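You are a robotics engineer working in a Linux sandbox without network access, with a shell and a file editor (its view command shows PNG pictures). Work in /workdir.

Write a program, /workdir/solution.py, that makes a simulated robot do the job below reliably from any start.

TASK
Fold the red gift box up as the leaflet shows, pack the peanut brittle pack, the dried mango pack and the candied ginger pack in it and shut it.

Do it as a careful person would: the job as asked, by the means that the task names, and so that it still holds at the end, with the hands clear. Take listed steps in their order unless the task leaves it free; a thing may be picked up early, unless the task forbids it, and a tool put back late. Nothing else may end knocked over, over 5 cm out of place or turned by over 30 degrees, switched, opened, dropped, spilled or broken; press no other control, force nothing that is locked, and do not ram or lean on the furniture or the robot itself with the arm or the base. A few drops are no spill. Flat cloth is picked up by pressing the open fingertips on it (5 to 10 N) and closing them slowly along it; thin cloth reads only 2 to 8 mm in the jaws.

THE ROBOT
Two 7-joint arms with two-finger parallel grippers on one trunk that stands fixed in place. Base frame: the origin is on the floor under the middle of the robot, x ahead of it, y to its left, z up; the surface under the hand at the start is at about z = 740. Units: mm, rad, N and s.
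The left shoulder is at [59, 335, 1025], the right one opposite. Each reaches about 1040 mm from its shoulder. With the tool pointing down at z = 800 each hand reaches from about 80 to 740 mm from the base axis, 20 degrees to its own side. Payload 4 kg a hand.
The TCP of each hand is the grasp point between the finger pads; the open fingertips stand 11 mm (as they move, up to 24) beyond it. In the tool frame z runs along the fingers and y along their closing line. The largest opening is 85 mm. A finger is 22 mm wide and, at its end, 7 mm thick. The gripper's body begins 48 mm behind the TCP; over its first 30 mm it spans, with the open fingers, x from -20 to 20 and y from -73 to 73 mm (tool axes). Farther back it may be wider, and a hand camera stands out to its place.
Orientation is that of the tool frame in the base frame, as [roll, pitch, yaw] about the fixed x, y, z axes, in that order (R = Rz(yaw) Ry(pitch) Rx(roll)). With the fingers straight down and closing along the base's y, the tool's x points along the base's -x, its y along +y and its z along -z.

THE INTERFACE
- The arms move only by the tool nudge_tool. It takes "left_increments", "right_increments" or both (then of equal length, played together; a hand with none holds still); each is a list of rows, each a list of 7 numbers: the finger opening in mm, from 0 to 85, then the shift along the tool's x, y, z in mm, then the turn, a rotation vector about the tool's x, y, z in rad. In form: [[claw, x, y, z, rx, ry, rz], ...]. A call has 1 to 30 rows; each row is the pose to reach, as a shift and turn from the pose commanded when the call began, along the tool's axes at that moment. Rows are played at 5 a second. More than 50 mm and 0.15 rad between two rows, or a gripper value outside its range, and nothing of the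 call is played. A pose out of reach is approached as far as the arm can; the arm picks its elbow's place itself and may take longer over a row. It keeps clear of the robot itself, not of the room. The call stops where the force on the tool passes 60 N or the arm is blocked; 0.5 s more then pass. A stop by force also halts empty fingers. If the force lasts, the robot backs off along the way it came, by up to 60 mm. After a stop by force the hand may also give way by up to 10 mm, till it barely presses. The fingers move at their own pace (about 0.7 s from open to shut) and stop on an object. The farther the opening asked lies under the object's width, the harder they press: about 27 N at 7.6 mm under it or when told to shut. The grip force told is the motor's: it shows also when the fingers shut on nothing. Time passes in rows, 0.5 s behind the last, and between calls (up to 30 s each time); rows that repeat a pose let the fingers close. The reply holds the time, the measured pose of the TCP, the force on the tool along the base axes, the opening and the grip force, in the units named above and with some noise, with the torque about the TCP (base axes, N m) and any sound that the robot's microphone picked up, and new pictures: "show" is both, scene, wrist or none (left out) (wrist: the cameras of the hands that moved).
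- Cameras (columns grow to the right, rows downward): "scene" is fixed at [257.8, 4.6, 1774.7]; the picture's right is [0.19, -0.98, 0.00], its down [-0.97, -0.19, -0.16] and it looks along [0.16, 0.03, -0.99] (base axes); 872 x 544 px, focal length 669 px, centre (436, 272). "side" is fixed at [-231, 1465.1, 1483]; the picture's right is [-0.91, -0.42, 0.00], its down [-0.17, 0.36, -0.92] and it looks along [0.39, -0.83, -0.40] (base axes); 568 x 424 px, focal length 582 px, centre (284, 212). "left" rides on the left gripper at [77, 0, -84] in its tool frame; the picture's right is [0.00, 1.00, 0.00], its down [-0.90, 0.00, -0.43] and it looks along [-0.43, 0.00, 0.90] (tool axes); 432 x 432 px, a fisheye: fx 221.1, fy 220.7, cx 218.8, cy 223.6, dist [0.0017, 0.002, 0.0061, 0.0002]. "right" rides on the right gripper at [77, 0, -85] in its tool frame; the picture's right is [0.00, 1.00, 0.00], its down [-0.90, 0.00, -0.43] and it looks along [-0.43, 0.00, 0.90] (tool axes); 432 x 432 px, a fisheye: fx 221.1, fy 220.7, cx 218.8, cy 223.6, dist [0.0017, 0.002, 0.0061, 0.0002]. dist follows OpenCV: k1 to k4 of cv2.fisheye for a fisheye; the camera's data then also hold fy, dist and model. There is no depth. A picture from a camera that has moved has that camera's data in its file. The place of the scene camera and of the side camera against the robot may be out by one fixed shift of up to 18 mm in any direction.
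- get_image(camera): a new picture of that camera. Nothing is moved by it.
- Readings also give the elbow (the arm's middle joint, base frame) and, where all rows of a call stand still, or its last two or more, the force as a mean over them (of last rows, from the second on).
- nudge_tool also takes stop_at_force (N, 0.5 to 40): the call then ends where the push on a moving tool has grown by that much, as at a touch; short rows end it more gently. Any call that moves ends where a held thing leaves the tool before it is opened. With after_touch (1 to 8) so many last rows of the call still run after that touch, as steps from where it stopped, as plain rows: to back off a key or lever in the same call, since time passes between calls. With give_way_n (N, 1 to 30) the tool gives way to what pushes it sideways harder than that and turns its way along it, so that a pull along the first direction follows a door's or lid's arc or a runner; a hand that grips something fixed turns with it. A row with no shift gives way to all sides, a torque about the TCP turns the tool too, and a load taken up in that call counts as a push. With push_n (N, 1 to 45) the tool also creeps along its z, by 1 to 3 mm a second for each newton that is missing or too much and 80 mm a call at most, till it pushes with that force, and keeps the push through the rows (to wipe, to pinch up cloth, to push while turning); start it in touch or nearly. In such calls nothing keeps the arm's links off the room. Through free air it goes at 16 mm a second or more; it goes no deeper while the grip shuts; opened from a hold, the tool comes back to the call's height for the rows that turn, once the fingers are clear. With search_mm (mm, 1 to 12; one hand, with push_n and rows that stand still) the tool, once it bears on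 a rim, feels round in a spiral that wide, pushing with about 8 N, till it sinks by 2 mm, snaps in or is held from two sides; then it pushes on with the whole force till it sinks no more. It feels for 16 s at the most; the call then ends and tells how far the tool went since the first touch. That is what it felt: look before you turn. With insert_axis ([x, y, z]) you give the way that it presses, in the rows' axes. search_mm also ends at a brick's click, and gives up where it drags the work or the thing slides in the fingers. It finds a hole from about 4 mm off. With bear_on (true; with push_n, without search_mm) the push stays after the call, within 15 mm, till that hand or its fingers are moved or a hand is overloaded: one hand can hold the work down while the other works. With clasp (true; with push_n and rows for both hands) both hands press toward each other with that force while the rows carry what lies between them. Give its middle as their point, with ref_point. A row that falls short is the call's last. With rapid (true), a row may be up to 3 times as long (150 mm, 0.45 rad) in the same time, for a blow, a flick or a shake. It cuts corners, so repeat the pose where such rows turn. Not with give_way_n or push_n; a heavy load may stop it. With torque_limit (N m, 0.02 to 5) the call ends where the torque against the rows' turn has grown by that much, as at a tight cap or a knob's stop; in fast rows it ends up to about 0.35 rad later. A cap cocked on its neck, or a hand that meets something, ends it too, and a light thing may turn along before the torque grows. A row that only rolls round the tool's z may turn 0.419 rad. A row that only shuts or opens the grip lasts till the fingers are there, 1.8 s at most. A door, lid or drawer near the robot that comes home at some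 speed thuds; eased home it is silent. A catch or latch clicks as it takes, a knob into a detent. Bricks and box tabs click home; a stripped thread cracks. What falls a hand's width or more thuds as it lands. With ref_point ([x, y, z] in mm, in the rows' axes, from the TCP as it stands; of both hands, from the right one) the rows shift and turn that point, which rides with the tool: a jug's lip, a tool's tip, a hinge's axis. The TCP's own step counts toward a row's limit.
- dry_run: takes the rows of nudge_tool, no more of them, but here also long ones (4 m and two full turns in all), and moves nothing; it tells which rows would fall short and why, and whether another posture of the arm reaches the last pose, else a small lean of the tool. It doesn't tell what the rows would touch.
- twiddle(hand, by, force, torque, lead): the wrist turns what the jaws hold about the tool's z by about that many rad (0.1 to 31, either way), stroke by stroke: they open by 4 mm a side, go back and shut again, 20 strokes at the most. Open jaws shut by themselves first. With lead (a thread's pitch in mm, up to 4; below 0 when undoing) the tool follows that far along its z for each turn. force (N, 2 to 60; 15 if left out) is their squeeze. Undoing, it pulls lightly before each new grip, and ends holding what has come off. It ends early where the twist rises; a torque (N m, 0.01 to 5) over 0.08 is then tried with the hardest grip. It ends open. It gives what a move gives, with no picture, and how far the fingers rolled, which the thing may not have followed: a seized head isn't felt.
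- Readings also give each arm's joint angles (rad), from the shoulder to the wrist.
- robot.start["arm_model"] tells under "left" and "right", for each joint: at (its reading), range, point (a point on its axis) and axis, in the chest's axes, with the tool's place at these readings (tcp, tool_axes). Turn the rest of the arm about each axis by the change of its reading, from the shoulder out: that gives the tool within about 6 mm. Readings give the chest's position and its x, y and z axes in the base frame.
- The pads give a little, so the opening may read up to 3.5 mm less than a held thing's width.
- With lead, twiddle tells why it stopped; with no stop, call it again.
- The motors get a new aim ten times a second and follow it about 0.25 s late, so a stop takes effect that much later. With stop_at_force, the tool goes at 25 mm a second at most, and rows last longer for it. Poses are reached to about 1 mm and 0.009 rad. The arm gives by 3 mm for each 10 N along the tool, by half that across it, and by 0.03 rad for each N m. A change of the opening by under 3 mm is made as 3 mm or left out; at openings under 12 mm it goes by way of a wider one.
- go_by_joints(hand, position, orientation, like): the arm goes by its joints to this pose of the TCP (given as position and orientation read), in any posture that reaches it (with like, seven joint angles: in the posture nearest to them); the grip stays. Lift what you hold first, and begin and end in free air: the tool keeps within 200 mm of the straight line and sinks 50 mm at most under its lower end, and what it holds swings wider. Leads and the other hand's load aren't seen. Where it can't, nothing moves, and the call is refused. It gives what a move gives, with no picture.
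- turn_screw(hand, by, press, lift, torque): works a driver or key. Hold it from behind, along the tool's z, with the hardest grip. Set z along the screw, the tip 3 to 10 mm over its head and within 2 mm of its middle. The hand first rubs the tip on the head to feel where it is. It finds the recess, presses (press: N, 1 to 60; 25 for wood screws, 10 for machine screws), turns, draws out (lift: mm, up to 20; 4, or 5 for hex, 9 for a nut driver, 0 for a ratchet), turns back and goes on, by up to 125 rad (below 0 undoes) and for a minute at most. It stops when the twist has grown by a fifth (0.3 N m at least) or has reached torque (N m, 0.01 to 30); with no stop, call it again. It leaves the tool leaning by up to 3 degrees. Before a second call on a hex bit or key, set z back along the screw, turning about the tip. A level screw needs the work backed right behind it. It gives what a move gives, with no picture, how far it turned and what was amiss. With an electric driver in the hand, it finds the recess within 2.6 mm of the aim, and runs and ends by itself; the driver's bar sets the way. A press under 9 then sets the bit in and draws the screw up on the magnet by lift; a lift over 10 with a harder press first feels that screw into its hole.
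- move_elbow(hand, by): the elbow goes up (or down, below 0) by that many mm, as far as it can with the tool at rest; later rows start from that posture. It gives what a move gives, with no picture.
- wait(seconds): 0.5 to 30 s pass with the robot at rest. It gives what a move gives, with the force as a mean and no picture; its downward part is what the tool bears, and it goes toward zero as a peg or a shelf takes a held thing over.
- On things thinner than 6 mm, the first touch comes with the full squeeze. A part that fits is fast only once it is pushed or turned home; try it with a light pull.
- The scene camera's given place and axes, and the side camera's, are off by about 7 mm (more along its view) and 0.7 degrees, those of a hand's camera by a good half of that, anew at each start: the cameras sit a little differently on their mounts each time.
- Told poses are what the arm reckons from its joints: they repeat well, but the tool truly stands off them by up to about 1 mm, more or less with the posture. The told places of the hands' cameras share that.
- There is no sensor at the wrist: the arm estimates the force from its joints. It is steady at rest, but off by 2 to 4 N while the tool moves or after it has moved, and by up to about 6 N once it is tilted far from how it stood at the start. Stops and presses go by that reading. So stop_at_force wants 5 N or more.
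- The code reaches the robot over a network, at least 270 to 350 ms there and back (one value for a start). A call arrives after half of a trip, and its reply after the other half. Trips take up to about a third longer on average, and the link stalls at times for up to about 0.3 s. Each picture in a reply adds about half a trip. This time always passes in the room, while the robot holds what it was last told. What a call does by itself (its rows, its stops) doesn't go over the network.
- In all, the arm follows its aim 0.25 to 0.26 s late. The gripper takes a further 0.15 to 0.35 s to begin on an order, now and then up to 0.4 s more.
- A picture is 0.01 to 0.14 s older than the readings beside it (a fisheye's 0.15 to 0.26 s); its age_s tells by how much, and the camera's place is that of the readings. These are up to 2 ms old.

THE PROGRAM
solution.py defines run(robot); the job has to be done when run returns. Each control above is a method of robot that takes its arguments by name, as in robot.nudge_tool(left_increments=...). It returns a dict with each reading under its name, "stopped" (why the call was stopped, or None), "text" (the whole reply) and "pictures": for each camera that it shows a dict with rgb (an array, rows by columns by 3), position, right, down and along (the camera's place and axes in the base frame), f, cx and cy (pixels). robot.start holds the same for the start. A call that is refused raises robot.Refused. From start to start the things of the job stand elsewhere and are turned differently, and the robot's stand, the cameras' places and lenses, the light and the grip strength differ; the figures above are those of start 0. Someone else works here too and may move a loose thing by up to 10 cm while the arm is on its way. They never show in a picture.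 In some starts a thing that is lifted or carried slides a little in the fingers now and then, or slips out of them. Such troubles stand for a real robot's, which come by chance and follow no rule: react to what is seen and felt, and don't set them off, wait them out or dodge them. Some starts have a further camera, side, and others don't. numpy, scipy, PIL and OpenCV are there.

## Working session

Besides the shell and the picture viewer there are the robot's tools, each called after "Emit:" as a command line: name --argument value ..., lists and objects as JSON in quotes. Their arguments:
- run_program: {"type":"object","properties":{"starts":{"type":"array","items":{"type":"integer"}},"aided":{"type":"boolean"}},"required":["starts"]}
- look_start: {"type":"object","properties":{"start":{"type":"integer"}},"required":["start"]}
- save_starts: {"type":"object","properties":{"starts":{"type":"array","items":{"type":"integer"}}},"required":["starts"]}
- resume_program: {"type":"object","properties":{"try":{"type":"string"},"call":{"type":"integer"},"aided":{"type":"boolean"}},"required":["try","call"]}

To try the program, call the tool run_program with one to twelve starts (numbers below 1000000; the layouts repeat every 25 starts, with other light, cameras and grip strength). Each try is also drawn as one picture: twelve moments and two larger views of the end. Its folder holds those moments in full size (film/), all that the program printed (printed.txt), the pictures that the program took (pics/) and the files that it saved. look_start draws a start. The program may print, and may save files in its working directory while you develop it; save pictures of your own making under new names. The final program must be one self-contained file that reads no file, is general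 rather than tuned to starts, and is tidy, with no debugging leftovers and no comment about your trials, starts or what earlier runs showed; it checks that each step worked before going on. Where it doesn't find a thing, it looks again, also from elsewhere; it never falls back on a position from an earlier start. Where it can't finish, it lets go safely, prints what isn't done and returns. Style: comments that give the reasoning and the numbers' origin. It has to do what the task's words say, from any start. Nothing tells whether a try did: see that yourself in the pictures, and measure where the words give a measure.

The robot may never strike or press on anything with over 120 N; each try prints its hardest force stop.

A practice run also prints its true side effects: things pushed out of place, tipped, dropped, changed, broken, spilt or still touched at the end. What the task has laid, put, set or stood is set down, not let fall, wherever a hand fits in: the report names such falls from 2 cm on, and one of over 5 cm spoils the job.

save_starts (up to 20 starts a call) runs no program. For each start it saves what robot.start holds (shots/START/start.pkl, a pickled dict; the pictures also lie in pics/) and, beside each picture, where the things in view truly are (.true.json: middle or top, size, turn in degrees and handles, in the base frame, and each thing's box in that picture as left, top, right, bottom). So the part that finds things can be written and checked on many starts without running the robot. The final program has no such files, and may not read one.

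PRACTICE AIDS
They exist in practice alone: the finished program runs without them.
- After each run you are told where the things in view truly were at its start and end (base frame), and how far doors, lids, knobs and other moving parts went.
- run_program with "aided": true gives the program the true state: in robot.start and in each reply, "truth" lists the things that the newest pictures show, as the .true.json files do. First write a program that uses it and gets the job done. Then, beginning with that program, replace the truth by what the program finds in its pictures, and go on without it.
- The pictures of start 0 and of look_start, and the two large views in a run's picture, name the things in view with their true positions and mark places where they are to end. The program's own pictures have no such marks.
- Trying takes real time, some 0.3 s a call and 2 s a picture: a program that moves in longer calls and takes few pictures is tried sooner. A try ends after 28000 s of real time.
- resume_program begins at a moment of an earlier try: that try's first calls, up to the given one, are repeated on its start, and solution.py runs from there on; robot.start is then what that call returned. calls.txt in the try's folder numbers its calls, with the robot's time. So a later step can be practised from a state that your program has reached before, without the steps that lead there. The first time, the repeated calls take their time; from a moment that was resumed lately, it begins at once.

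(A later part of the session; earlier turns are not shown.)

Emit:
run_program --starts '[121,123,102,104,113,105,118,116]' --aided true

```text
start 121: the program ran to its end; ended at 837 s after 458 calls; force stops 0; side effects: none; picture: runs/054_start121/film.png
truly, at the start (base frame, mm): red gift box middle [612.0, 246.0, 741.0], turned 178.0 degrees; peanut brittle pack middle [570.0, -182.0, 758.0], turned -175.0 degrees; red gift box inside top [612.0, 245.0, 743.0], turned 178.0 degrees; dried mango pack middle [576.0, -259.0, 758.0], turned -175.0 degrees; candied ginger pack middle [582.0, -337.0, 758.0], turned -175.0 degrees; sweets board middle [576.0, -259.0, 744.0], turned -175.0 degrees; red gift box right back ear middle [494.0, 152.0, 741.0], turned to 0.0 degrees (shut 90.0, open 0.0); red gift box right side middle [497.0, 250.0, 741.0], turned to 0.0 degrees (shut 90.0, open 0.0); red gift box right lid wing middle [501.0, 55.0, 741.0], turned to 0.0 degrees (shut 90.0, open 0.0); red gift box back wall middle [609.0, 148.0, 741.0], turned to -0.0 degrees (shut 90.0, open 0.0); red gift box lid flap middle [604.0, -33.0, 741.0], turned to 0.0 degrees (shut 90.0, open 0.0); red gift box lid middle [606.0, 55.0, 741.0], turned to -0.0 degrees (shut 90.0, open 0.0); red gift box right front ear middle [500.0, 350.0, 741.0], turned to -0.0 degrees (shut 90.0, open 0.0); yellow t-shirt middle [841.0, -317.0, 772.0], its own corners (two of the hem, then the upper outer ends) [[739.0, -344.0, 742.0], [828.0, -359.0, 741.0], [914.0, -389.0, 743.0], [803.0, -224.0, 741.0]], the middle of its top edge [937.0, -283.0, 749.0], 23% lying open; red gift box front wall middle [615.0, 345.0, 741.0], turned to -0.0 degrees (shut 90.0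, open 0.0); red gift box wall top middle [616.0, 372.0, 741.0], turned to -0.0 degrees (shut 90.0, open 0.0)
truly, at the end (base frame, mm): red gift box middle [545.0, 206.0, 741.0], turned 176.0 degrees; peanut brittle pack middle [594.0, 194.0, 753.0], turned -95.0 degrees; red gift box inside top [544.0, 204.0, 743.0], turned 176.0 degrees; dried mango pack middle [551.0, 199.0, 753.0], turned -94.0 degrees; candied ginger pack middle [488.0, 202.0, 753.0], turned -93.0 degrees; red gift box right front ear middle [487.0, 281.0, 766.0], turned to 89.6 degrees (shut 90.0, open 0.0); red gift box wall top middle [550.0, 277.0, 790.0], turned to 82.3 degrees (shut 90.0, open 0.0); red gift box front wall middle [550.0, 280.0, 766.0], turned to 89.5 degrees (shut 90.0, open 0.0); red gift box inner wall middle [549.0, 273.0, 767.0], turned to 96.8 degrees (shut 90.0, open 0.0); red gift box lid flap middle [549.0, 268.0, 770.0], turned to 87.0 degrees (shut 90.0, open 0.0); red gift box right back ear middle [475.0, 140.0, 766.0], turned to 89.4 degrees (shut 90.0, open 0.0); red gift box back wall middle [539.0, 131.0, 766.0], turned to 87.4 degrees (shut 90.0, open 0.0); red gift box left front ear middle [612.0, 272.0, 766.0], turned to 89.6 degrees (shut 90.0, open 0.0); red gift box right side middle [453.0, 212.0, 766.0], turned to 89.5 degrees (shut 90.0, open 0.0); red gift box right lid wing middle [458.0, 208.0, 771.0], turned to 92.2 degrees (shut 90.0, open 0.0); red gift box left back ear middle [604.0, 130.0, 766.0], turned to 89.4 degrees (shut 90.0, open 0.0)
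truly, parts that move: red gift box right back ear turns from 90 (shut) to 0 (open) degrees: 0 at the start, -69.8 to 147.8 on the way, 89.4 at the end; red gift box right side turns from 90 (shut) to 0 (open) degrees: 0 at the start, 0 to 158.1 on the way, 89.5 at the end; red gift box right lid wing turns from 90 (shut) to 0 (open) degrees: 0 at the start, 0 to 161.9 on the way, 92.2 at the end; red gift box back wall turns from 90 (shut) to 0 (open) degrees: -0 at the start, -0.9 to 90.5 on the way, 87.4 at the end; red gift box lid flap turns from 90 (shut) to 0 (open) degrees: 0 at the start, -4 to 130.7 on the way, 87 at the end; red gift box lid turns from 90 (shut) to 0 (open) degrees: -0 at the start, -3 to 92.6 on the way, 92.6 at the end; red gift box right front ear turns from 90 (shut) to 0 (open) degrees: -0 at the start, -69.8 to 150.4 on the way, 89.6 at the end; red gift box front wall turns from 90 (shut) to 0 (open) degrees: -0 at the start, -0.1 to 90.6 on the way, 89.5 at the end

start 123: the program ran to its end; ended at 928 s after 502 calls; force stops 0; side effects: none; picture: runs/054_start123/film.png
truly, at the start (base frame, mm): red gift box middle [348.0, 150.0, 741.0], turned -164.0 degrees; peanut brittle pack middle [363.0, -212.0, 758.0], turned 162.0 degrees; red gift box inside top [349.0, 149.0, 743.0], turned -164.0 degrees; dried mango pack middle [339.0, -286.0, 758.0], turned 162.0 degrees; candied ginger pack middle [314.0, -360.0, 758.0], turned 162.0 degrees; yellow t-shirt middle [691.0, -417.0, 772.0], its own corners (two of the hem, then the upper outer ends) [[589.0, -444.0, 742.0], [678.0, -458.0, 741.0], [764.0, -489.0, 743.0], [653.0, -323.0, 741.0]], the middle of its top edge [787.0, -383.0, 749.0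], 23% lying open; red gift box left back ear middle [486.0, 88.0, 741.0], turned to 0.0 degrees (shut 90.0, open 0.0); red gift box back wall middle [375.0, 56.0, 741.0], turned to -0.0 degrees (shut 90.0, open 0.0); red gift box left lid wing middle [503.0, -8.0, 741.0], turned to 0.0 degrees (shut 90.0, open 0.0); red gift box left side middle [460.0, 182.0, 741.0], turned to 0.0 degrees (shut 90.0, open 0.0); red gift box lid middle [401.0, -34.0, 741.0], turned to -0.0 degrees (shut 90.0, open 0.0); gift box leaflet middle [696.0, -33.0, 873.0], turned -103.0 degrees; red gift box lid flap middle [425.0, -119.0, 741.0], turned to 0.0 degrees (shut 90.0, open 0.0); red gift box right back ear middle [264.0, 25.0, 741.0], turned to 0.0 degrees (shut 90.0, open 0.0); red gift box left front ear middle [432.0, 278.0, 741.0], turned to -0.0 degrees (shut 90.0, open 0.0); red gift box right lid wing middle [300.0, -65.0, 741.0], turned to 0.0 degrees (shut 90.0, open 0.0)
truly, at the end (base frame, mm): red gift box middle [423.0, 165.0, 741.0], turned 168.0 degrees; peanut brittle pack middle [469.0, 145.0, 753.0], turned 77.0 degrees; red gift box inside top [423.0, 163.0, 743.0], turned 168.0 degrees; dried mango pack middle [427.0, 154.0, 753.0], turned 77.0 degrees; candied ginger pack middle [368.0, 167.0, 753.0], turned 79.0 degrees; red gift box right front ear middle [377.0, 247.0, 766.0], turned to 89.6 degrees (shut 90.0, open 0.0); red gift box wall top middle [438.0, 234.0, 790.0], turned to 85.2 degrees (shut 90.0, open 0.0); red gift box front wall middle [439.0, 237.0, 766.0], turned to 89.4 degrees (shut 90.0, open 0.0); red gift box inner wall middle [438.0, 230.0, 766.0], turned to 93.9 degrees (shut 90.0, open 0.0); red gift box lid flap middle [437.0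, 226.0, 773.0], turned to 87.9 degrees (shut 90.0, open 0.0); red gift box right back ear middle [345.0, 109.0, 766.0], turned to 89.4 degrees (shut 90.0, open 0.0); red gift box back wall middle [407.0, 91.0, 766.0], turned to 87.3 degrees (shut 90.0, open 0.0); red gift box left front ear middle [499.0, 221.0, 766.0], turned to 89.6 degrees (shut 90.0, open 0.0); red gift box right side middle [334.0, 184.0, 766.0], turned to 89.6 degrees (shut 90.0, open 0.0); red gift box right lid wing middle [339.0, 179.0, 773.0], turned to 94.7 degrees (shut 90.0, open 0.0); red gift box left back ear middle [471.0, 82.0, 766.0], turned to 89.4 degrees (shut 90.0, open 0.0)
truly, parts that move: red gift box left back ear turns from 90 (shut) to 0 (open) degrees: 0 at the start, -75.3 to 147.2 on the way, 89.4 at the end; red gift box back wall turns from 90 (shut) to 0 (open) degrees: -0 at the start, -0.9 to 90.6 on the way, 87.3 at the end; red gift box left lid wing turns from 90 (shut) to 0 (open) degrees: 0 at the start, 0 to 165.5 on the way, 94.3 at the end; red gift box left side turns from 90 (shut) to 0 (open) degrees: 0 at the start, 0 to 159.9 on the way, 88.9 at the end; red gift box lid turns from 90 (shut) to 0 (open) degrees: -0 at the start, -2.9 to 92.2 on the way, 91.6 at the end; red gift box lid flap turns from 90 (shut) to 0 (open) degrees: 0 at the start, -4.6 to 129.2 on the way, 87.9 at the end; red gift box right back ear turns from 90 (shut) to 0 (open) degrees: 0 at the start, -75.3 to 147.6 on the way, 89.4 at the end; red gift box left front ear turns from 90 (shut) to 0 (open) degrees: -0 at the start, -75.4 to 147.9 on the way, 89.6 at the end

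start 102: the program ran to its end; ended at 825 s after 438 calls; force stops 0; side effects: none; picture: runs/054_start102/film.png
truly, at the start (base frame, mm): red gift box middle [337.0, 224.0, 741.0], turned 4.0 degrees; peanut brittle pack middle [291.0, -127.0, 758.0], turned -113.0 degrees; red gift box inside top [337.0, 226.0, 743.0], turned 4.0 degrees; dried mango pack middle [363.0, -157.0, 758.0], turned -113.0 degrees; candied ginger pack middle [435.0, -187.0, 758.0], turned -113.0 degrees; gift box leaflet middle [674.0, 181.0, 873.0], turned -109.0 degrees; red gift box right back ear middle [446.0, 329.0, 741.0], turned to 0.0 degrees (shut 90.0, open 0.0); red gift box right side middle [453.0, 232.0, 741.0], turned to 0.0 degrees (shut 90.0, open 0.0); red gift box right lid wing middle [429.0, 425.0, 741.0], turned to 0.0 degrees (shut 90.0, open 0.0); red gift box right front ear middle [459.0, 132.0, 741.0], turned to -0.0 degrees (shut 90.0, open 0.0); sweets board middle [363.0, -157.0, 744.0], turned -113.0 degrees; yellow t-shirt middle [691.0, -267.0, 772.0], its own corners (two of the hem, then the upper outer ends) [[589.0, -294.0, 742.0], [678.0, -309.0, 741.0], [764.0, -339.0, 743.0], [653.0, -174.0, 741.0]], the middle of its top edge [787.0, -233.0, 749.0], 23% lying open; red gift box back wall middle [331.0, 322.0, 741.0], turned to -0.0 degrees (shut 90.0, open 0.0); red gift box lid middle [325.0, 415.0, 741.0], turned to -0.0 degrees (shut 90.0, open 0.0); red gift box front wall middle [344.0, 126.0, 741.0], turned to -0.0 degrees (shut 90.0, open 0.0); red gift box wall top middle [346.0, 98.0, 741.0], turned to -0.0 degrees (shut 90.0, open 0.0)
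truly, at the end (base frame, mm): red gift box middle [384.0, 250.0, 741.0], turned -12.0 degrees; peanut brittle pack middle [434.0, 249.0, 753.0], turned -102.0 degrees; red gift box inside top [385.0, 252.0, 743.0], turned -12.0 degrees; dried mango pack middle [392.0, 252.0, 753.0], turned -101.0 degrees; candied ginger pack middle [330.0, 266.0, 753.0], turned -101.0 degrees; red gift box left front ear middle [308.0, 194.0, 766.0], turned to 89.6 degrees (shut 90.0, open 0.0); red gift box wall top middle [370.0, 181.0, 790.0], turned to 89.5 degrees (shut 90.0, open 0.0); red gift box front wall middle [369.0, 177.0, 766.0], turned to 89.4 degrees (shut 90.0, open 0.0); red gift box inner wall middle [370.0, 184.0, 766.0], turned to 89.7 degrees (shut 90.0, open 0.0); red gift box lid flap middle [371.0, 189.0, 768.0], turned to 86.3 degrees (shut 90.0, open 0.0); red gift box left back ear middle [335.0, 333.0, 766.0], turned to 89.4 degrees (shut 90.0, open 0.0); red gift box back wall middle [400.0, 324.0, 766.0], turned to 87.4 degrees (shut 90.0, open 0.0); red gift box right front ear middle [431.0, 168.0, 766.0], turned to 89.6 degrees (shut 90.0, open 0.0); red gift box left side middle [294.0, 269.0, 766.0], turned to 89.5 degrees (shut 90.0, open 0.0); red gift box right back ear middle [462.0, 306.0, 766.0], turned to 89.4 degrees (shut 90.0, open 0.0); red gift box left lid wing middle [301.0, 272.0, 770.0], turned to 93.1 degrees (shut 90.0, open 0.0)
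truly, parts that move: red gift box right back ear turns from 90 (shut) to 0 (open) degrees: 0 at the start, -75.1 to 149.1 on the way, 89.4 at the end; red gift box right side turns from 90 (shut) to 0 (open) degrees: 0 at the start, 0 to 159.8 on the way, 89.5 at the end; red gift box right lid wing turns from 90 (shut) to 0 (open) degrees: 0 at the start, 0 to 163.3 on the way, 92.9 at the end; red gift box right front ear turns from 90 (shut) to 0 (open) degrees: -0 at the start, -75.2 to 149.2 on the way, 89.6 at the end; red gift box back wall turns from 90 (shut) to 0 (open) degrees: -0 at the start, -0.7 to 90.5 on the way, 87.4 at the end; red gift box lid turns from 90 (shut) to 0 (open) degrees: -0 at the start, -2.8 to 93.4 on the way, 93.3 at the end; red gift box front wall turns from 90 (shut) to 0 (open) degrees: -0 at the start, -0.1 to 90.6 on the way, 89.4 at the end; red gift box wall top turns from 90 (shut) to 0 (open) degrees: -0 at the start, -0.6 to 91.1 on the way, 89.5 at the end

start 104: the program ran to its end; ended at 896 s after 472 calls; force stops 0; side effects: none; picture: runs/054_start104/film.png
truly, at the start (base frame, mm): red gift box middle [354.0, 330.0, 741.0], turned 1.0 degrees; peanut brittle pack middle [269.0, -214.0, 758.0], turned -50.0 degrees; red gift box inside top [354.0, 332.0, 743.0], turned 1.0 degrees; dried mango pack middle [329.0, -164.0, 758.0], turned -50.0 degrees; candied ginger pack middle [388.0, -113.0, 758.0], turned -50.0 degrees; red gift box right side middle [470.0, 332.0, 741.0], turned to 0.0 degrees (shut 90.0, open 0.0); red gift box right back ear middle [468.0, 430.0, 741.0], turned to 0.0 degrees (shut 90.0, open 0.0); red gift box right front ear middle [471.0, 232.0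, 741.0], turned to -0.0 degrees (shut 90.0, open 0.0); sweets board middle [329.0, -164.0, 744.0], turned -50.0 degrees; gift box leaflet middle [661.0, 122.0, 873.0], turned -107.0 degrees; red gift box right lid wing middle [456.0, 526.0, 741.0], turned to 0.0 degrees (shut 90.0, open 0.0); yellow t-shirt middle [691.0, -317.0, 772.0], its own corners (two of the hem, then the upper outer ends) [[589.0, -344.0, 742.0], [678.0, -359.0, 741.0], [764.0, -389.0, 743.0], [653.0, -224.0, 741.0]], the middle of its top edge [787.0, -283.0, 749.0], 23% lying open; red gift box back wall middle [352.0, 428.0, 741.0], turned to -0.0 degrees (shut 90.0, open 0.0); red gift box front wall middle [355.0, 232.0, 741.0], turned to -0.0 degrees (shut 90.0, open 0.0); pink napkin middle [683.0, 598.0, 759.0], its own corners [[664.0, 542.0, 741.0], [577.0, 574.0, 757.0], [633.0, 643.0, 741.0], [809.0, 548.0, 746.0]], 26% lying open; red gift box lid middle [351.0, 521.0, 741.0], turned to -0.0 degrees (shut 90.0, open 0.0)
truly, at the end (base frame, mm): red gift box middle [390.0, 226.0, 741.0], turned -14.0 degrees; peanut brittle pack middle [439.0, 211.0, 753.0], turned -103.0 degrees; red gift box inside top [391.0, 227.0, 743.0], turned -14.0 degrees; dried mango pack middle [399.0, 226.0, 753.0], turned -103.0 degrees; candied ginger pack middle [338.0, 244.0, 753.0], turned -104.0 degrees; red gift box left front ear middle [312.0, 173.0, 766.0], turned to 89.6 degrees (shut 90.0, open 0.0); red gift box wall top middle [373.0, 157.0, 790.0], turned to 88.5 degrees (shut 90.0, open 0.0); red gift box front wall middle [372.0, 154.0, 766.0], turned to 89.4 degrees (shut 90.0, open 0.0); red gift box inner wall middle [373.0, 161.0, 766.0], turned to 90.6 degrees (shut 90.0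, open 0.0); red gift box lid flap middle [375.0, 165.0, 769.0], turned to 86.8 degrees (shut 90.0, open 0.0); red gift box left back ear middle [345.0, 311.0, 766.0], turned to 89.4 degrees (shut 90.0, open 0.0); red gift box back wall middle [409.0, 299.0, 766.0], turned to 87.4 degrees (shut 90.0, open 0.0); red gift box right front ear middle [433.0, 142.0, 766.0], turned to 89.6 degrees (shut 90.0, open 0.0); red gift box left side middle [301.0, 249.0, 766.0], turned to 89.5 degrees (shut 90.0, open 0.0); red gift box left lid wing middle [308.0, 251.0, 771.0], turned to 92.0 degrees (shut 90.0, open 0.0); red gift box right back ear middle [471.0, 279.0, 766.0], turned to 89.4 degrees (shut 90.0, open 0.0)
truly, parts that move: red gift box right side turns from 90 (shut) to 0 (open) degrees: 0 at the start, 0 to 160 on the way, 89.1 at the end; red gift box right back ear turns from 90 (shut) to 0 (open) degrees: 0 at the start, -76 to 149.2 on the way, 89.4 at the end; red gift box right front ear turns from 90 (shut) to 0 (open) degrees: -0 at the start, -76 to 148.7 on the way, 89.6 at the end; red gift box right lid wing turns from 90 (shut) to 0 (open) degrees: 0 at the start, 0 to 162.6 on the way, 92.8 at the end; red gift box back wall turns from 90 (shut) to 0 (open) degrees: -0 at the start, -0.2 to 90.5 on the way, 87.4 at the end; red gift box front wall turns from 90 (shut) to 0 (open) degrees: -0 at the start, -0.1 to 90.6 on the way, 89.4 at the end; red gift box lid turns from 90 (shut) to 0 (open) degrees: -0 at the start, -2.8 to 93.1 on the way, 92.9 at the end; red gift box wall top turns from 90 (shut) to 0 (open) degrees: -0 at the start, -1.2 to 90.2 on the way, 88.5 at the end

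start 113: the program ran to its end; ended at 811 s after 441 calls; force stops 0; side effects: none; picture: runs/054_start113/film.png
truly, at the start (base frame, mm): red gift box middle [432.0, 92.0, 741.0], turned 8.0 degrees; peanut brittle pack middle [531.0, -330.0, 758.0], turned -162.0 degrees; red gift box inside top [431.0, 94.0, 743.0], turned 8.0 degrees; dried mango pack middle [555.0, -404.0, 758.0], turned -162.0 degrees; candied ginger pack middle [578.0, -479.0, 758.0], turned -162.0 degrees; red gift box front wall middle [446.0, -5.0, 741.0], turned to -0.0 degrees (shut 90.0, open 0.0); red gift box wall top middle [449.0, -32.0, 741.0], turned to -0.0 degrees (shut 90.0, open 0.0); red gift box right side middle [546.0, 108.0, 741.0], turned to 0.0 degrees (shut 90.0, open 0.0); red gift box right front ear middle [560.0, 9.0, 741.0], turned to -0.0 degrees (shut 90.0, open 0.0); red gift box inner wall middle [453.0, -59.0, 741.0], turned to 0.0 degrees (shut 90.0, open 0.0); red gift box back wall middle [418.0, 189.0, 741.0], turned to -0.0 degrees (shut 90.0, open 0.0); red gift box left side middle [317.0, 76.0, 741.0], turned to 0.0 degrees (shut 90.0, open 0.0); red gift box left front ear middle [331.0, -23.0, 741.0], turned to -0.0 degrees (shut 90.0, open 0.0); red gift box right back ear middle [532.0, 205.0, 741.0], turned to 0.0 degrees (shut 90.0, open 0.0); red gift box left back ear middle [304.0, 173.0, 741.0], turned to 0.0 degrees (shut 90.0, open 0.0); sweets board middle [555.0, -404.0, 744.0], turned -162.0 degrees
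truly, at the end (base frame, mm): red gift box middle [467.0, 68.0, 741.0], turned -8.0 degrees; peanut brittle pack middle [519.0, 69.0, 753.0], turned -97.0 degrees; red gift box inside top [467.0, 69.0, 743.0], turned -8.0 degrees; dried mango pack middle [476.0, 73.0, 753.0], turned -97.0 degrees; candied ginger pack middle [414.0, 81.0, 753.0], turned -97.0 degrees; red gift box left front ear middle [395.0, 6.0, 766.0], turned to 89.6 degrees (shut 90.0, open 0.0); red gift box wall top middle [457.0, -3.0, 789.0], turned to 91.2 degrees (shut 90.0, open 0.0); red gift box front wall middle [457.0, -6.0, 766.0], turned to 89.4 degrees (shut 90.0, open 0.0); red gift box inner wall middle [458.0, 1.0, 766.0], turned to 88.0 degrees (shut 90.0, open 0.0); red gift box lid flap middle [458.0, 6.0, 769.0], turned to 86.6 degrees (shut 90.0, open 0.0); red gift box left back ear middle [412.0, 147.0, 766.0], turned to 89.4 degrees (shut 90.0, open 0.0); red gift box back wall middle [477.0, 142.0, 766.0], turned to 87.4 degrees (shut 90.0, open 0.0); red gift box right front ear middle [519.0, -11.0, 766.0], turned to 89.6 degrees (shut 90.0, open 0.0); red gift box left side middle [376.0, 80.0, 766.0], turned to 89.5 degrees (shut 90.0, open 0.0); red gift box left lid wing middle [382.0, 83.0, 771.0], turned to 93.2 degrees (shut 90.0, open 0.0); red gift box right back ear middle [540.0, 129.0, 766.0], turned to 89.4 degrees (shut 90.0, open 0.0)
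truly, parts that move: red gift box front wall turns from 90 (shut) to 0 (open) degrees: -0 at the start, -0.1 to 90.6 on the way, 89.4 at the end; red gift box wall top turns from 90 (shut) to 0 (open) degrees: -0 at the start, -0.1 to 92.4 on the way, 91.2 at the end; red gift box right side turns from 90 (shut) to 0 (open) degrees: 0 at the start, 0 to 159.5 on the way, 89.5 at the end; red gift box right front ear turns from 90 (shut) to 0 (open) degrees: -0 at the start, -74.1 to 148.8 on the way, 89.6 at the end; red gift box inner wall turns from 90 (shut) to 0 (open) degrees: 0 at the start, 0 to 125.9 on the way, 88 at the end; red gift box back wall turns from 90 (shut) to 0 (open) degrees: -0 at the start, -0.8 to 90.5 on the way, 87.4 at the end; red gift box left side turns from 90 (shut) to 0 (open) degrees: 0 at the start, 0 to 160.2 on the way, 89.5 at the end; red gift box left front ear turns from 90 (shut) to 0 (open) degrees: -0 at the start, -76.6 to 146.9 on the way, 89.6 at the end

start 105: the program ran to its end; ended at 882 s after 472 calls; force stops 0; side effects: none; picture: runs/054_start105/film.png
truly, at the start (base frame, mm): red gift box middle [461.0, 304.0, 741.0], turned 179.0 degrees; peanut brittle pack middle [481.0, -107.0, 758.0], turned -159.0 degrees; red gift box inside top [461.0, 303.0, 743.0], turned 179.0 degrees; dried mango pack middle [508.0, -180.0, 758.0], turned -159.0 degrees; candied ginger pack middle [536.0, -253.0, 758.0], turned -159.0 degrees; red gift box back wall middle [459.0, 206.0, 741.0], turned to -0.0 degrees (shut 90.0, open 0.0); red gift box left back ear middle [575.0, 205.0, 741.0], turned to 0.0 degrees (shut 90.0, open 0.0); red gift box lid middle [458.0, 113.0, 741.0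], turned to -0.0 degrees (shut 90.0, open 0.0); red gift box left lid wing middle [563.0, 109.0, 741.0], turned to 0.0 degrees (shut 90.0, open 0.0); red gift box left side middle [576.0, 303.0, 741.0], turned to 0.0 degrees (shut 90.0, open 0.0); gift box leaflet middle [749.0, 218.0, 873.0], turned -79.0 degrees; red gift box right back ear middle [344.0, 208.0, 741.0], turned to 0.0 degrees (shut 90.0, open 0.0); red gift box right lid wing middle [352.0, 112.0, 741.0], turned to 0.0 degrees (shut 90.0, open 0.0); red gift box lid flap middle [456.0, 25.0, 741.0], turned to 0.0 degrees (shut 90.0, open 0.0); red gift box right side middle [345.0, 306.0, 741.0], turned to 0.0 degrees (shut 90.0, open 0.0); red gift box front wall middle [462.0, 403.0, 741.0], turned to -0.0 degrees (shut 90.0, open 0.0)
truly, at the end (base frame, mm): red gift box middle [430.0, 284.0, 741.0], turned 175.0 degrees; peanut brittle pack middle [480.0, 271.0, 753.0], turned -96.0 degrees; red gift box inside top [430.0, 282.0, 743.0], turned 175.0 degrees; dried mango pack middle [437.0, 278.0, 753.0], turned -95.0 degrees; candied ginger pack middle [373.0, 282.0, 753.0], turned -94.0 degrees; red gift box right front ear middle [373.0, 360.0, 766.0], turned to 89.6 degrees (shut 90.0, open 0.0); red gift box wall top middle [436.0, 355.0, 790.0], turned to 82.7 degrees (shut 90.0, open 0.0); red gift box front wall middle [436.0, 358.0, 766.0], turned to 89.4 degrees (shut 90.0, open 0.0); red gift box inner wall middle [435.0, 351.0, 767.0], turned to 96.4 degrees (shut 90.0, open 0.0); red gift box lid flap middle [435.0, 346.0, 771.0], turned to 87.2 degrees (shut 90.0, open 0.0); red gift box right back ear middle [359.0, 219.0, 766.0], turned to 89.4 degrees (shut 90.0, open 0.0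); red gift box back wall middle [423.0, 209.0, 766.0], turned to 87.3 degrees (shut 90.0, open 0.0); red gift box left front ear middle [498.0, 349.0, 766.0], turned to 89.6 degrees (shut 90.0, open 0.0); red gift box right side middle [338.0, 292.0, 766.0], turned to 89.5 degrees (shut 90.0, open 0.0); red gift box right lid wing middle [344.0, 287.0, 772.0], turned to 93.3 degrees (shut 90.0, open 0.0); red gift box left back ear middle [488.0, 208.0, 766.0], turned to 89.4 degrees (shut 90.0, open 0.0)
truly, parts that move: red gift box back wall turns from 90 (shut) to 0 (open) degrees: -0 at the start, -0.9 to 90.5 on the way, 87.3 at the end; red gift box left back ear turns from 90 (shut) to 0 (open) degrees: 0 at the start, -75.4 to 146.8 on the way, 89.4 at the end; red gift box lid turns from 90 (shut) to 0 (open) degrees: -0 at the start, -3 to 92.3 on the way, 92.3 at the end; red gift box left lid wing turns from 90 (shut) to 0 (open) degrees: 0 at the start, 0 to 163.2 on the way, 89.2 at the end; red gift box left side turns from 90 (shut) to 0 (open) degrees: 0 at the start, 0 to 159.9 on the way, 88.8 at the end; red gift box right back ear turns from 90 (shut) to 0 (open) degrees: 0 at the start, -73.8 to 149.2 on the way, 89.4 at the end; red gift box right lid wing turns from 90 (shut) to 0 (open) degrees: 0 at the start, 0 to 163.4 on the way, 93.3 at the end; red gift box lid flap turns from 90 (shut) to 0 (open) degrees: 0 at the start, -4.4 to 129.3 on the way, 87.2 at the end

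start 118: the program ran to its end; ended at 907 s after 462 calls; force stops 0; side effects: none; picture: runs/054_start118/film.png
truly, at the start (base frame, mm): red gift box middle [389.0, 187.0, 741.0], turned -179.0 degrees; peanut brittle pack middle [263.0, -282.0, 758.0], turned -107.0 degrees; red gift box inside top [389.0, 186.0, 743.0], turned -179.0 degrees; dried mango pack middle [337.0, -305.0, 758.0], turned -107.0 degrees; candied ginger pack middle [412.0, -327.0, 758.0], turned -107.0 degrees; gift box leaflet middle [668.0, 91.0, 873.0], turned -85.0 degrees; red gift box left back ear middle [505.0, 91.0, 741.0], turned to 0.0 degrees (shut 90.0, open 0.0); red gift box left side middle [505.0, 188.0, 741.0], turned to 0.0 degrees (shut 90.0, open 0.0); red gift box left lid wing middle [496.0, -6.0, 741.0], turned to 0.0 degrees (shut 90.0, open 0.0); red gift box back wall middle [390.0, 89.0, 741.0], turned to -0.0 degrees (shut 90.0, open 0.0); red gift box left front ear middle [504.0, 288.0, 741.0], turned to -0.0 degrees (shut 90.0, open 0.0); red gift box lid middle [391.0, -4.0, 741.0], turned to -0.0 degrees (shut 90.0, open 0.0); red gift box front wall middle [388.0, 286.0, 741.0], turned to -0.0 degrees (shut 90.0, open 0.0); sweets board middle [337.0, -305.0, 744.0], turned -107.0 degrees; red gift box wall top middle [388.0, 313.0, 741.0], turned to -0.0 degrees (shut 90.0, open 0.0); red gift box lid flap middle [392.0, -92.0, 741.0], turned to 0.0 degrees (shut 90.0, open 0.0)
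truly, at the end (base frame, mm): red gift box middle [378.0, 86.0, 741.0], turned -179.0 degrees; peanut brittle pack middle [430.0, 78.0, 753.0], turned -89.0 degrees; red gift box inside top [378.0, 85.0, 743.0], turned -179.0 degrees; dried mango pack middle [387.0, 83.0, 753.0], turned -89.0 degrees; candied ginger pack middle [322.0, 78.0, 753.0], turned -89.0 degrees; red gift box right front ear middle [315.0, 156.0, 766.0], turned to 89.6 degrees (shut 90.0, open 0.0); red gift box wall top middle [377.0, 157.0, 789.0], turned to 91.7 degrees (shut 90.0, open 0.0); red gift box front wall middle [377.0, 161.0, 766.0], turned to 89.4 degrees (shut 90.0, open 0.0); red gift box inner wall middle [377.0, 154.0, 766.0], turned to 87.5 degrees (shut 90.0, open 0.0); red gift box lid flap middle [377.0, 149.0, 768.0], turned to 86.2 degrees (shut 90.0, open 0.0); red gift box right back ear middle [315.0, 14.0, 766.0], turned to 89.4 degrees (shut 90.0, open 0.0); red gift box back wall middle [379.0, 11.0, 766.0], turned to 87.4 degrees (shut 90.0, open 0.0); red gift box left front ear middle [440.0, 158.0, 766.0], turned to 89.6 degrees (shut 90.0, open 0.0); red gift box right side middle [287.0, 85.0, 766.0], turned to 89.6 degrees (shut 90.0, open 0.0); red gift box left back ear middle [444.0, 16.0, 766.0], turned to 89.4 degrees (shut 90.0, open 0.0); red gift box right lid wing middle [293.0, 81.0, 770.0], turned to 95.9 degrees (shut 90.0, open 0.0)
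truly, parts that move: red gift box left back ear turns from 90 (shut) to 0 (open) degrees: 0 at the start, -75.4 to 150 on the way, 89.4 at the end; red gift box left side turns from 90 (shut) to 0 (open) degrees: 0 at the start, 0 to 159.9 on the way, 89.6 at the end; red gift box left lid wing turns from 90 (shut) to 0 (open) degrees: 0 at the start, 0 to 166.2 on the way, 95.2 at the end; red gift box back wall turns from 90 (shut) to 0 (open) degrees: -0 at the start, -0.9 to 90.6 on the way, 87.4 at the end; red gift box left front ear turns from 90 (shut) to 0 (open) degrees: -0 at the start, -75.5 to 148.3 on the way, 89.6 at the end; red gift box lid turns from 90 (shut) to 0 (open) degrees: -0 at the start, -2.8 to 93.5 on the way, 93.5 at the end; red gift box front wall turns from 90 (shut) to 0 (open) degrees: -0 at the start, -0.1 to 90.6 on the way, 89.4 at the end; red gift box wall top turns from 90 (shut) to 0 (open) degrees: -0 at the start, -1 to 94.2 on the way, 91.7 at the end

start 116: the program ran to its end; ended at 888 s after 475 calls; force stops 0; side effects: none; picture: runs/054_start116/film.png
truly, at the start (base frame, mm): red gift box middle [502.0, 254.0, 741.0], turned -7.0 degrees; peanut brittle pack middle [403.0, -176.0, 758.0], turned -109.0 degrees; red gift box inside top [503.0, 256.0, 743.0], turned -7.0 degrees; dried mango pack middle [477.0, -202.0, 758.0], turned -109.0 degrees; candied ginger pack middle [550.0, -228.0, 758.0], turned -109.0 degrees; sweets board middle [477.0, -202.0, 744.0], turned -109.0 degrees; red gift box left side middle [388.0, 269.0, 741.0], turned to 0.0 degrees (shut 90.0, open 0.0); red gift box back wall middle [515.0, 352.0, 741.0], turned to -0.0 degrees (shut 90.0, open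 0.0); red gift box front wall middle [490.0, 157.0, 741.0], turned to -0.0 degrees (shut 90.0, open 0.0); red gift box left back ear middle [400.0, 366.0, 741.0], turned to 0.0 degrees (shut 90.0, open 0.0); red gift box left front ear middle [375.0, 170.0, 741.0], turned to -0.0 degrees (shut 90.0, open 0.0); red gift box wall top middle [487.0, 130.0, 741.0], turned to -0.0 degrees (shut 90.0, open 0.0); red gift box right side middle [617.0, 240.0, 741.0], turned to 0.0 degrees (shut 90.0, open 0.0); red gift box inner wall middle [483.0, 103.0, 741.0], turned to 0.0 degrees (shut 90.0, open 0.0); red gift box right back ear middle [629.0, 337.0, 741.0], turned to 0.0 degrees (shut 90.0, open 0.0); red gift box right front ear middle [604.0, 141.0, 741.0], turned to -0.0 degrees (shut 90.0, open 0.0)
truly, at the end (base frame, mm): red gift box middle [522.0, 138.0, 741.0], turned 5.0 degrees; peanut brittle pack middle [573.0, 149.0, 753.0], turned -85.0 degrees; red gift box inside top [522.0, 140.0, 743.0], turned 5.0 degrees; dried mango pack middle [530.0, 142.0, 753.0], turned -85.0 degrees; candied ginger pack middle [466.0, 138.0, 753.0], turned -85.0 degrees; red gift box left front ear middle [465.0, 62.0, 766.0], turned to 89.6 degrees (shut 90.0, open 0.0); red gift box wall top middle [527.0, 67.0, 790.0], turned to 87.9 degrees (shut 90.0, open 0.0); red gift box front wall middle [528.0, 64.0, 766.0], turned to 89.4 degrees (shut 90.0, open 0.0); red gift box inner wall middle [527.0, 71.0, 766.0], turned to 91.2 degrees (shut 90.0, open 0.0); red gift box lid flap middle [527.0, 75.0, 763.0], turned to 86.8 degrees (shut 90.0, open 0.0); red gift box left back ear middle [451.0, 204.0, 766.0], turned to 89.5 degrees (shut 90.0, open 0.0); red gift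 box back wall middle [516.0, 212.0, 766.0], turned to 89.4 degrees (shut 90.0, open 0.0); red gift box right front ear middle [590.0, 73.0, 766.0], turned to 89.6 degrees (shut 90.0, open 0.0); sweets board middle [477.0, -202.0, 744.0], turned -109.0 degrees; red gift box left side middle [430.0, 131.0, 766.0], turned to 89.5 degrees (shut 90.0, open 0.0); red gift box left lid wing middle [435.0, 135.0, 768.0], turned to 92.6 degrees (shut 90.0, open 0.0)
truly, parts that move: red gift box left side turns from 90 (shut) to 0 (open) degrees: 0 at the start, 0 to 159.7 on the way, 89.5 at the end; red gift box back wall turns from 90 (shut) to 0 (open) degrees: -0 at the start, -0.9 to 90.5 on the way, 89.4 at the end; red gift box front wall turns from 90 (shut) to 0 (open) degrees: -0 at the start, -0.1 to 90.6 on the way, 89.4 at the end; red gift box left back ear turns from 90 (shut) to 0 (open) degrees: 0 at the start, -74.9 to 147.3 on the way, 89.5 at the end; red gift box left front ear turns from 90 (shut) to 0 (open) degrees: -0 at the start, -75 to 148.4 on the way, 89.6 at the end; red gift box wall top turns from 90 (shut) to 0 (open) degrees: -0 at the start, -0.6 to 91.1 on the way, 87.9 at the end; red gift box right side turns from 90 (shut) to 0 (open) degrees: 0 at the start, 0 to 159.4 on the way, 89 at the end; red gift box inner wall turns from 90 (shut) to 0 (open) degrees: 0 at the start, 0 to 123.5 on the way, 91.2 at the end
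```

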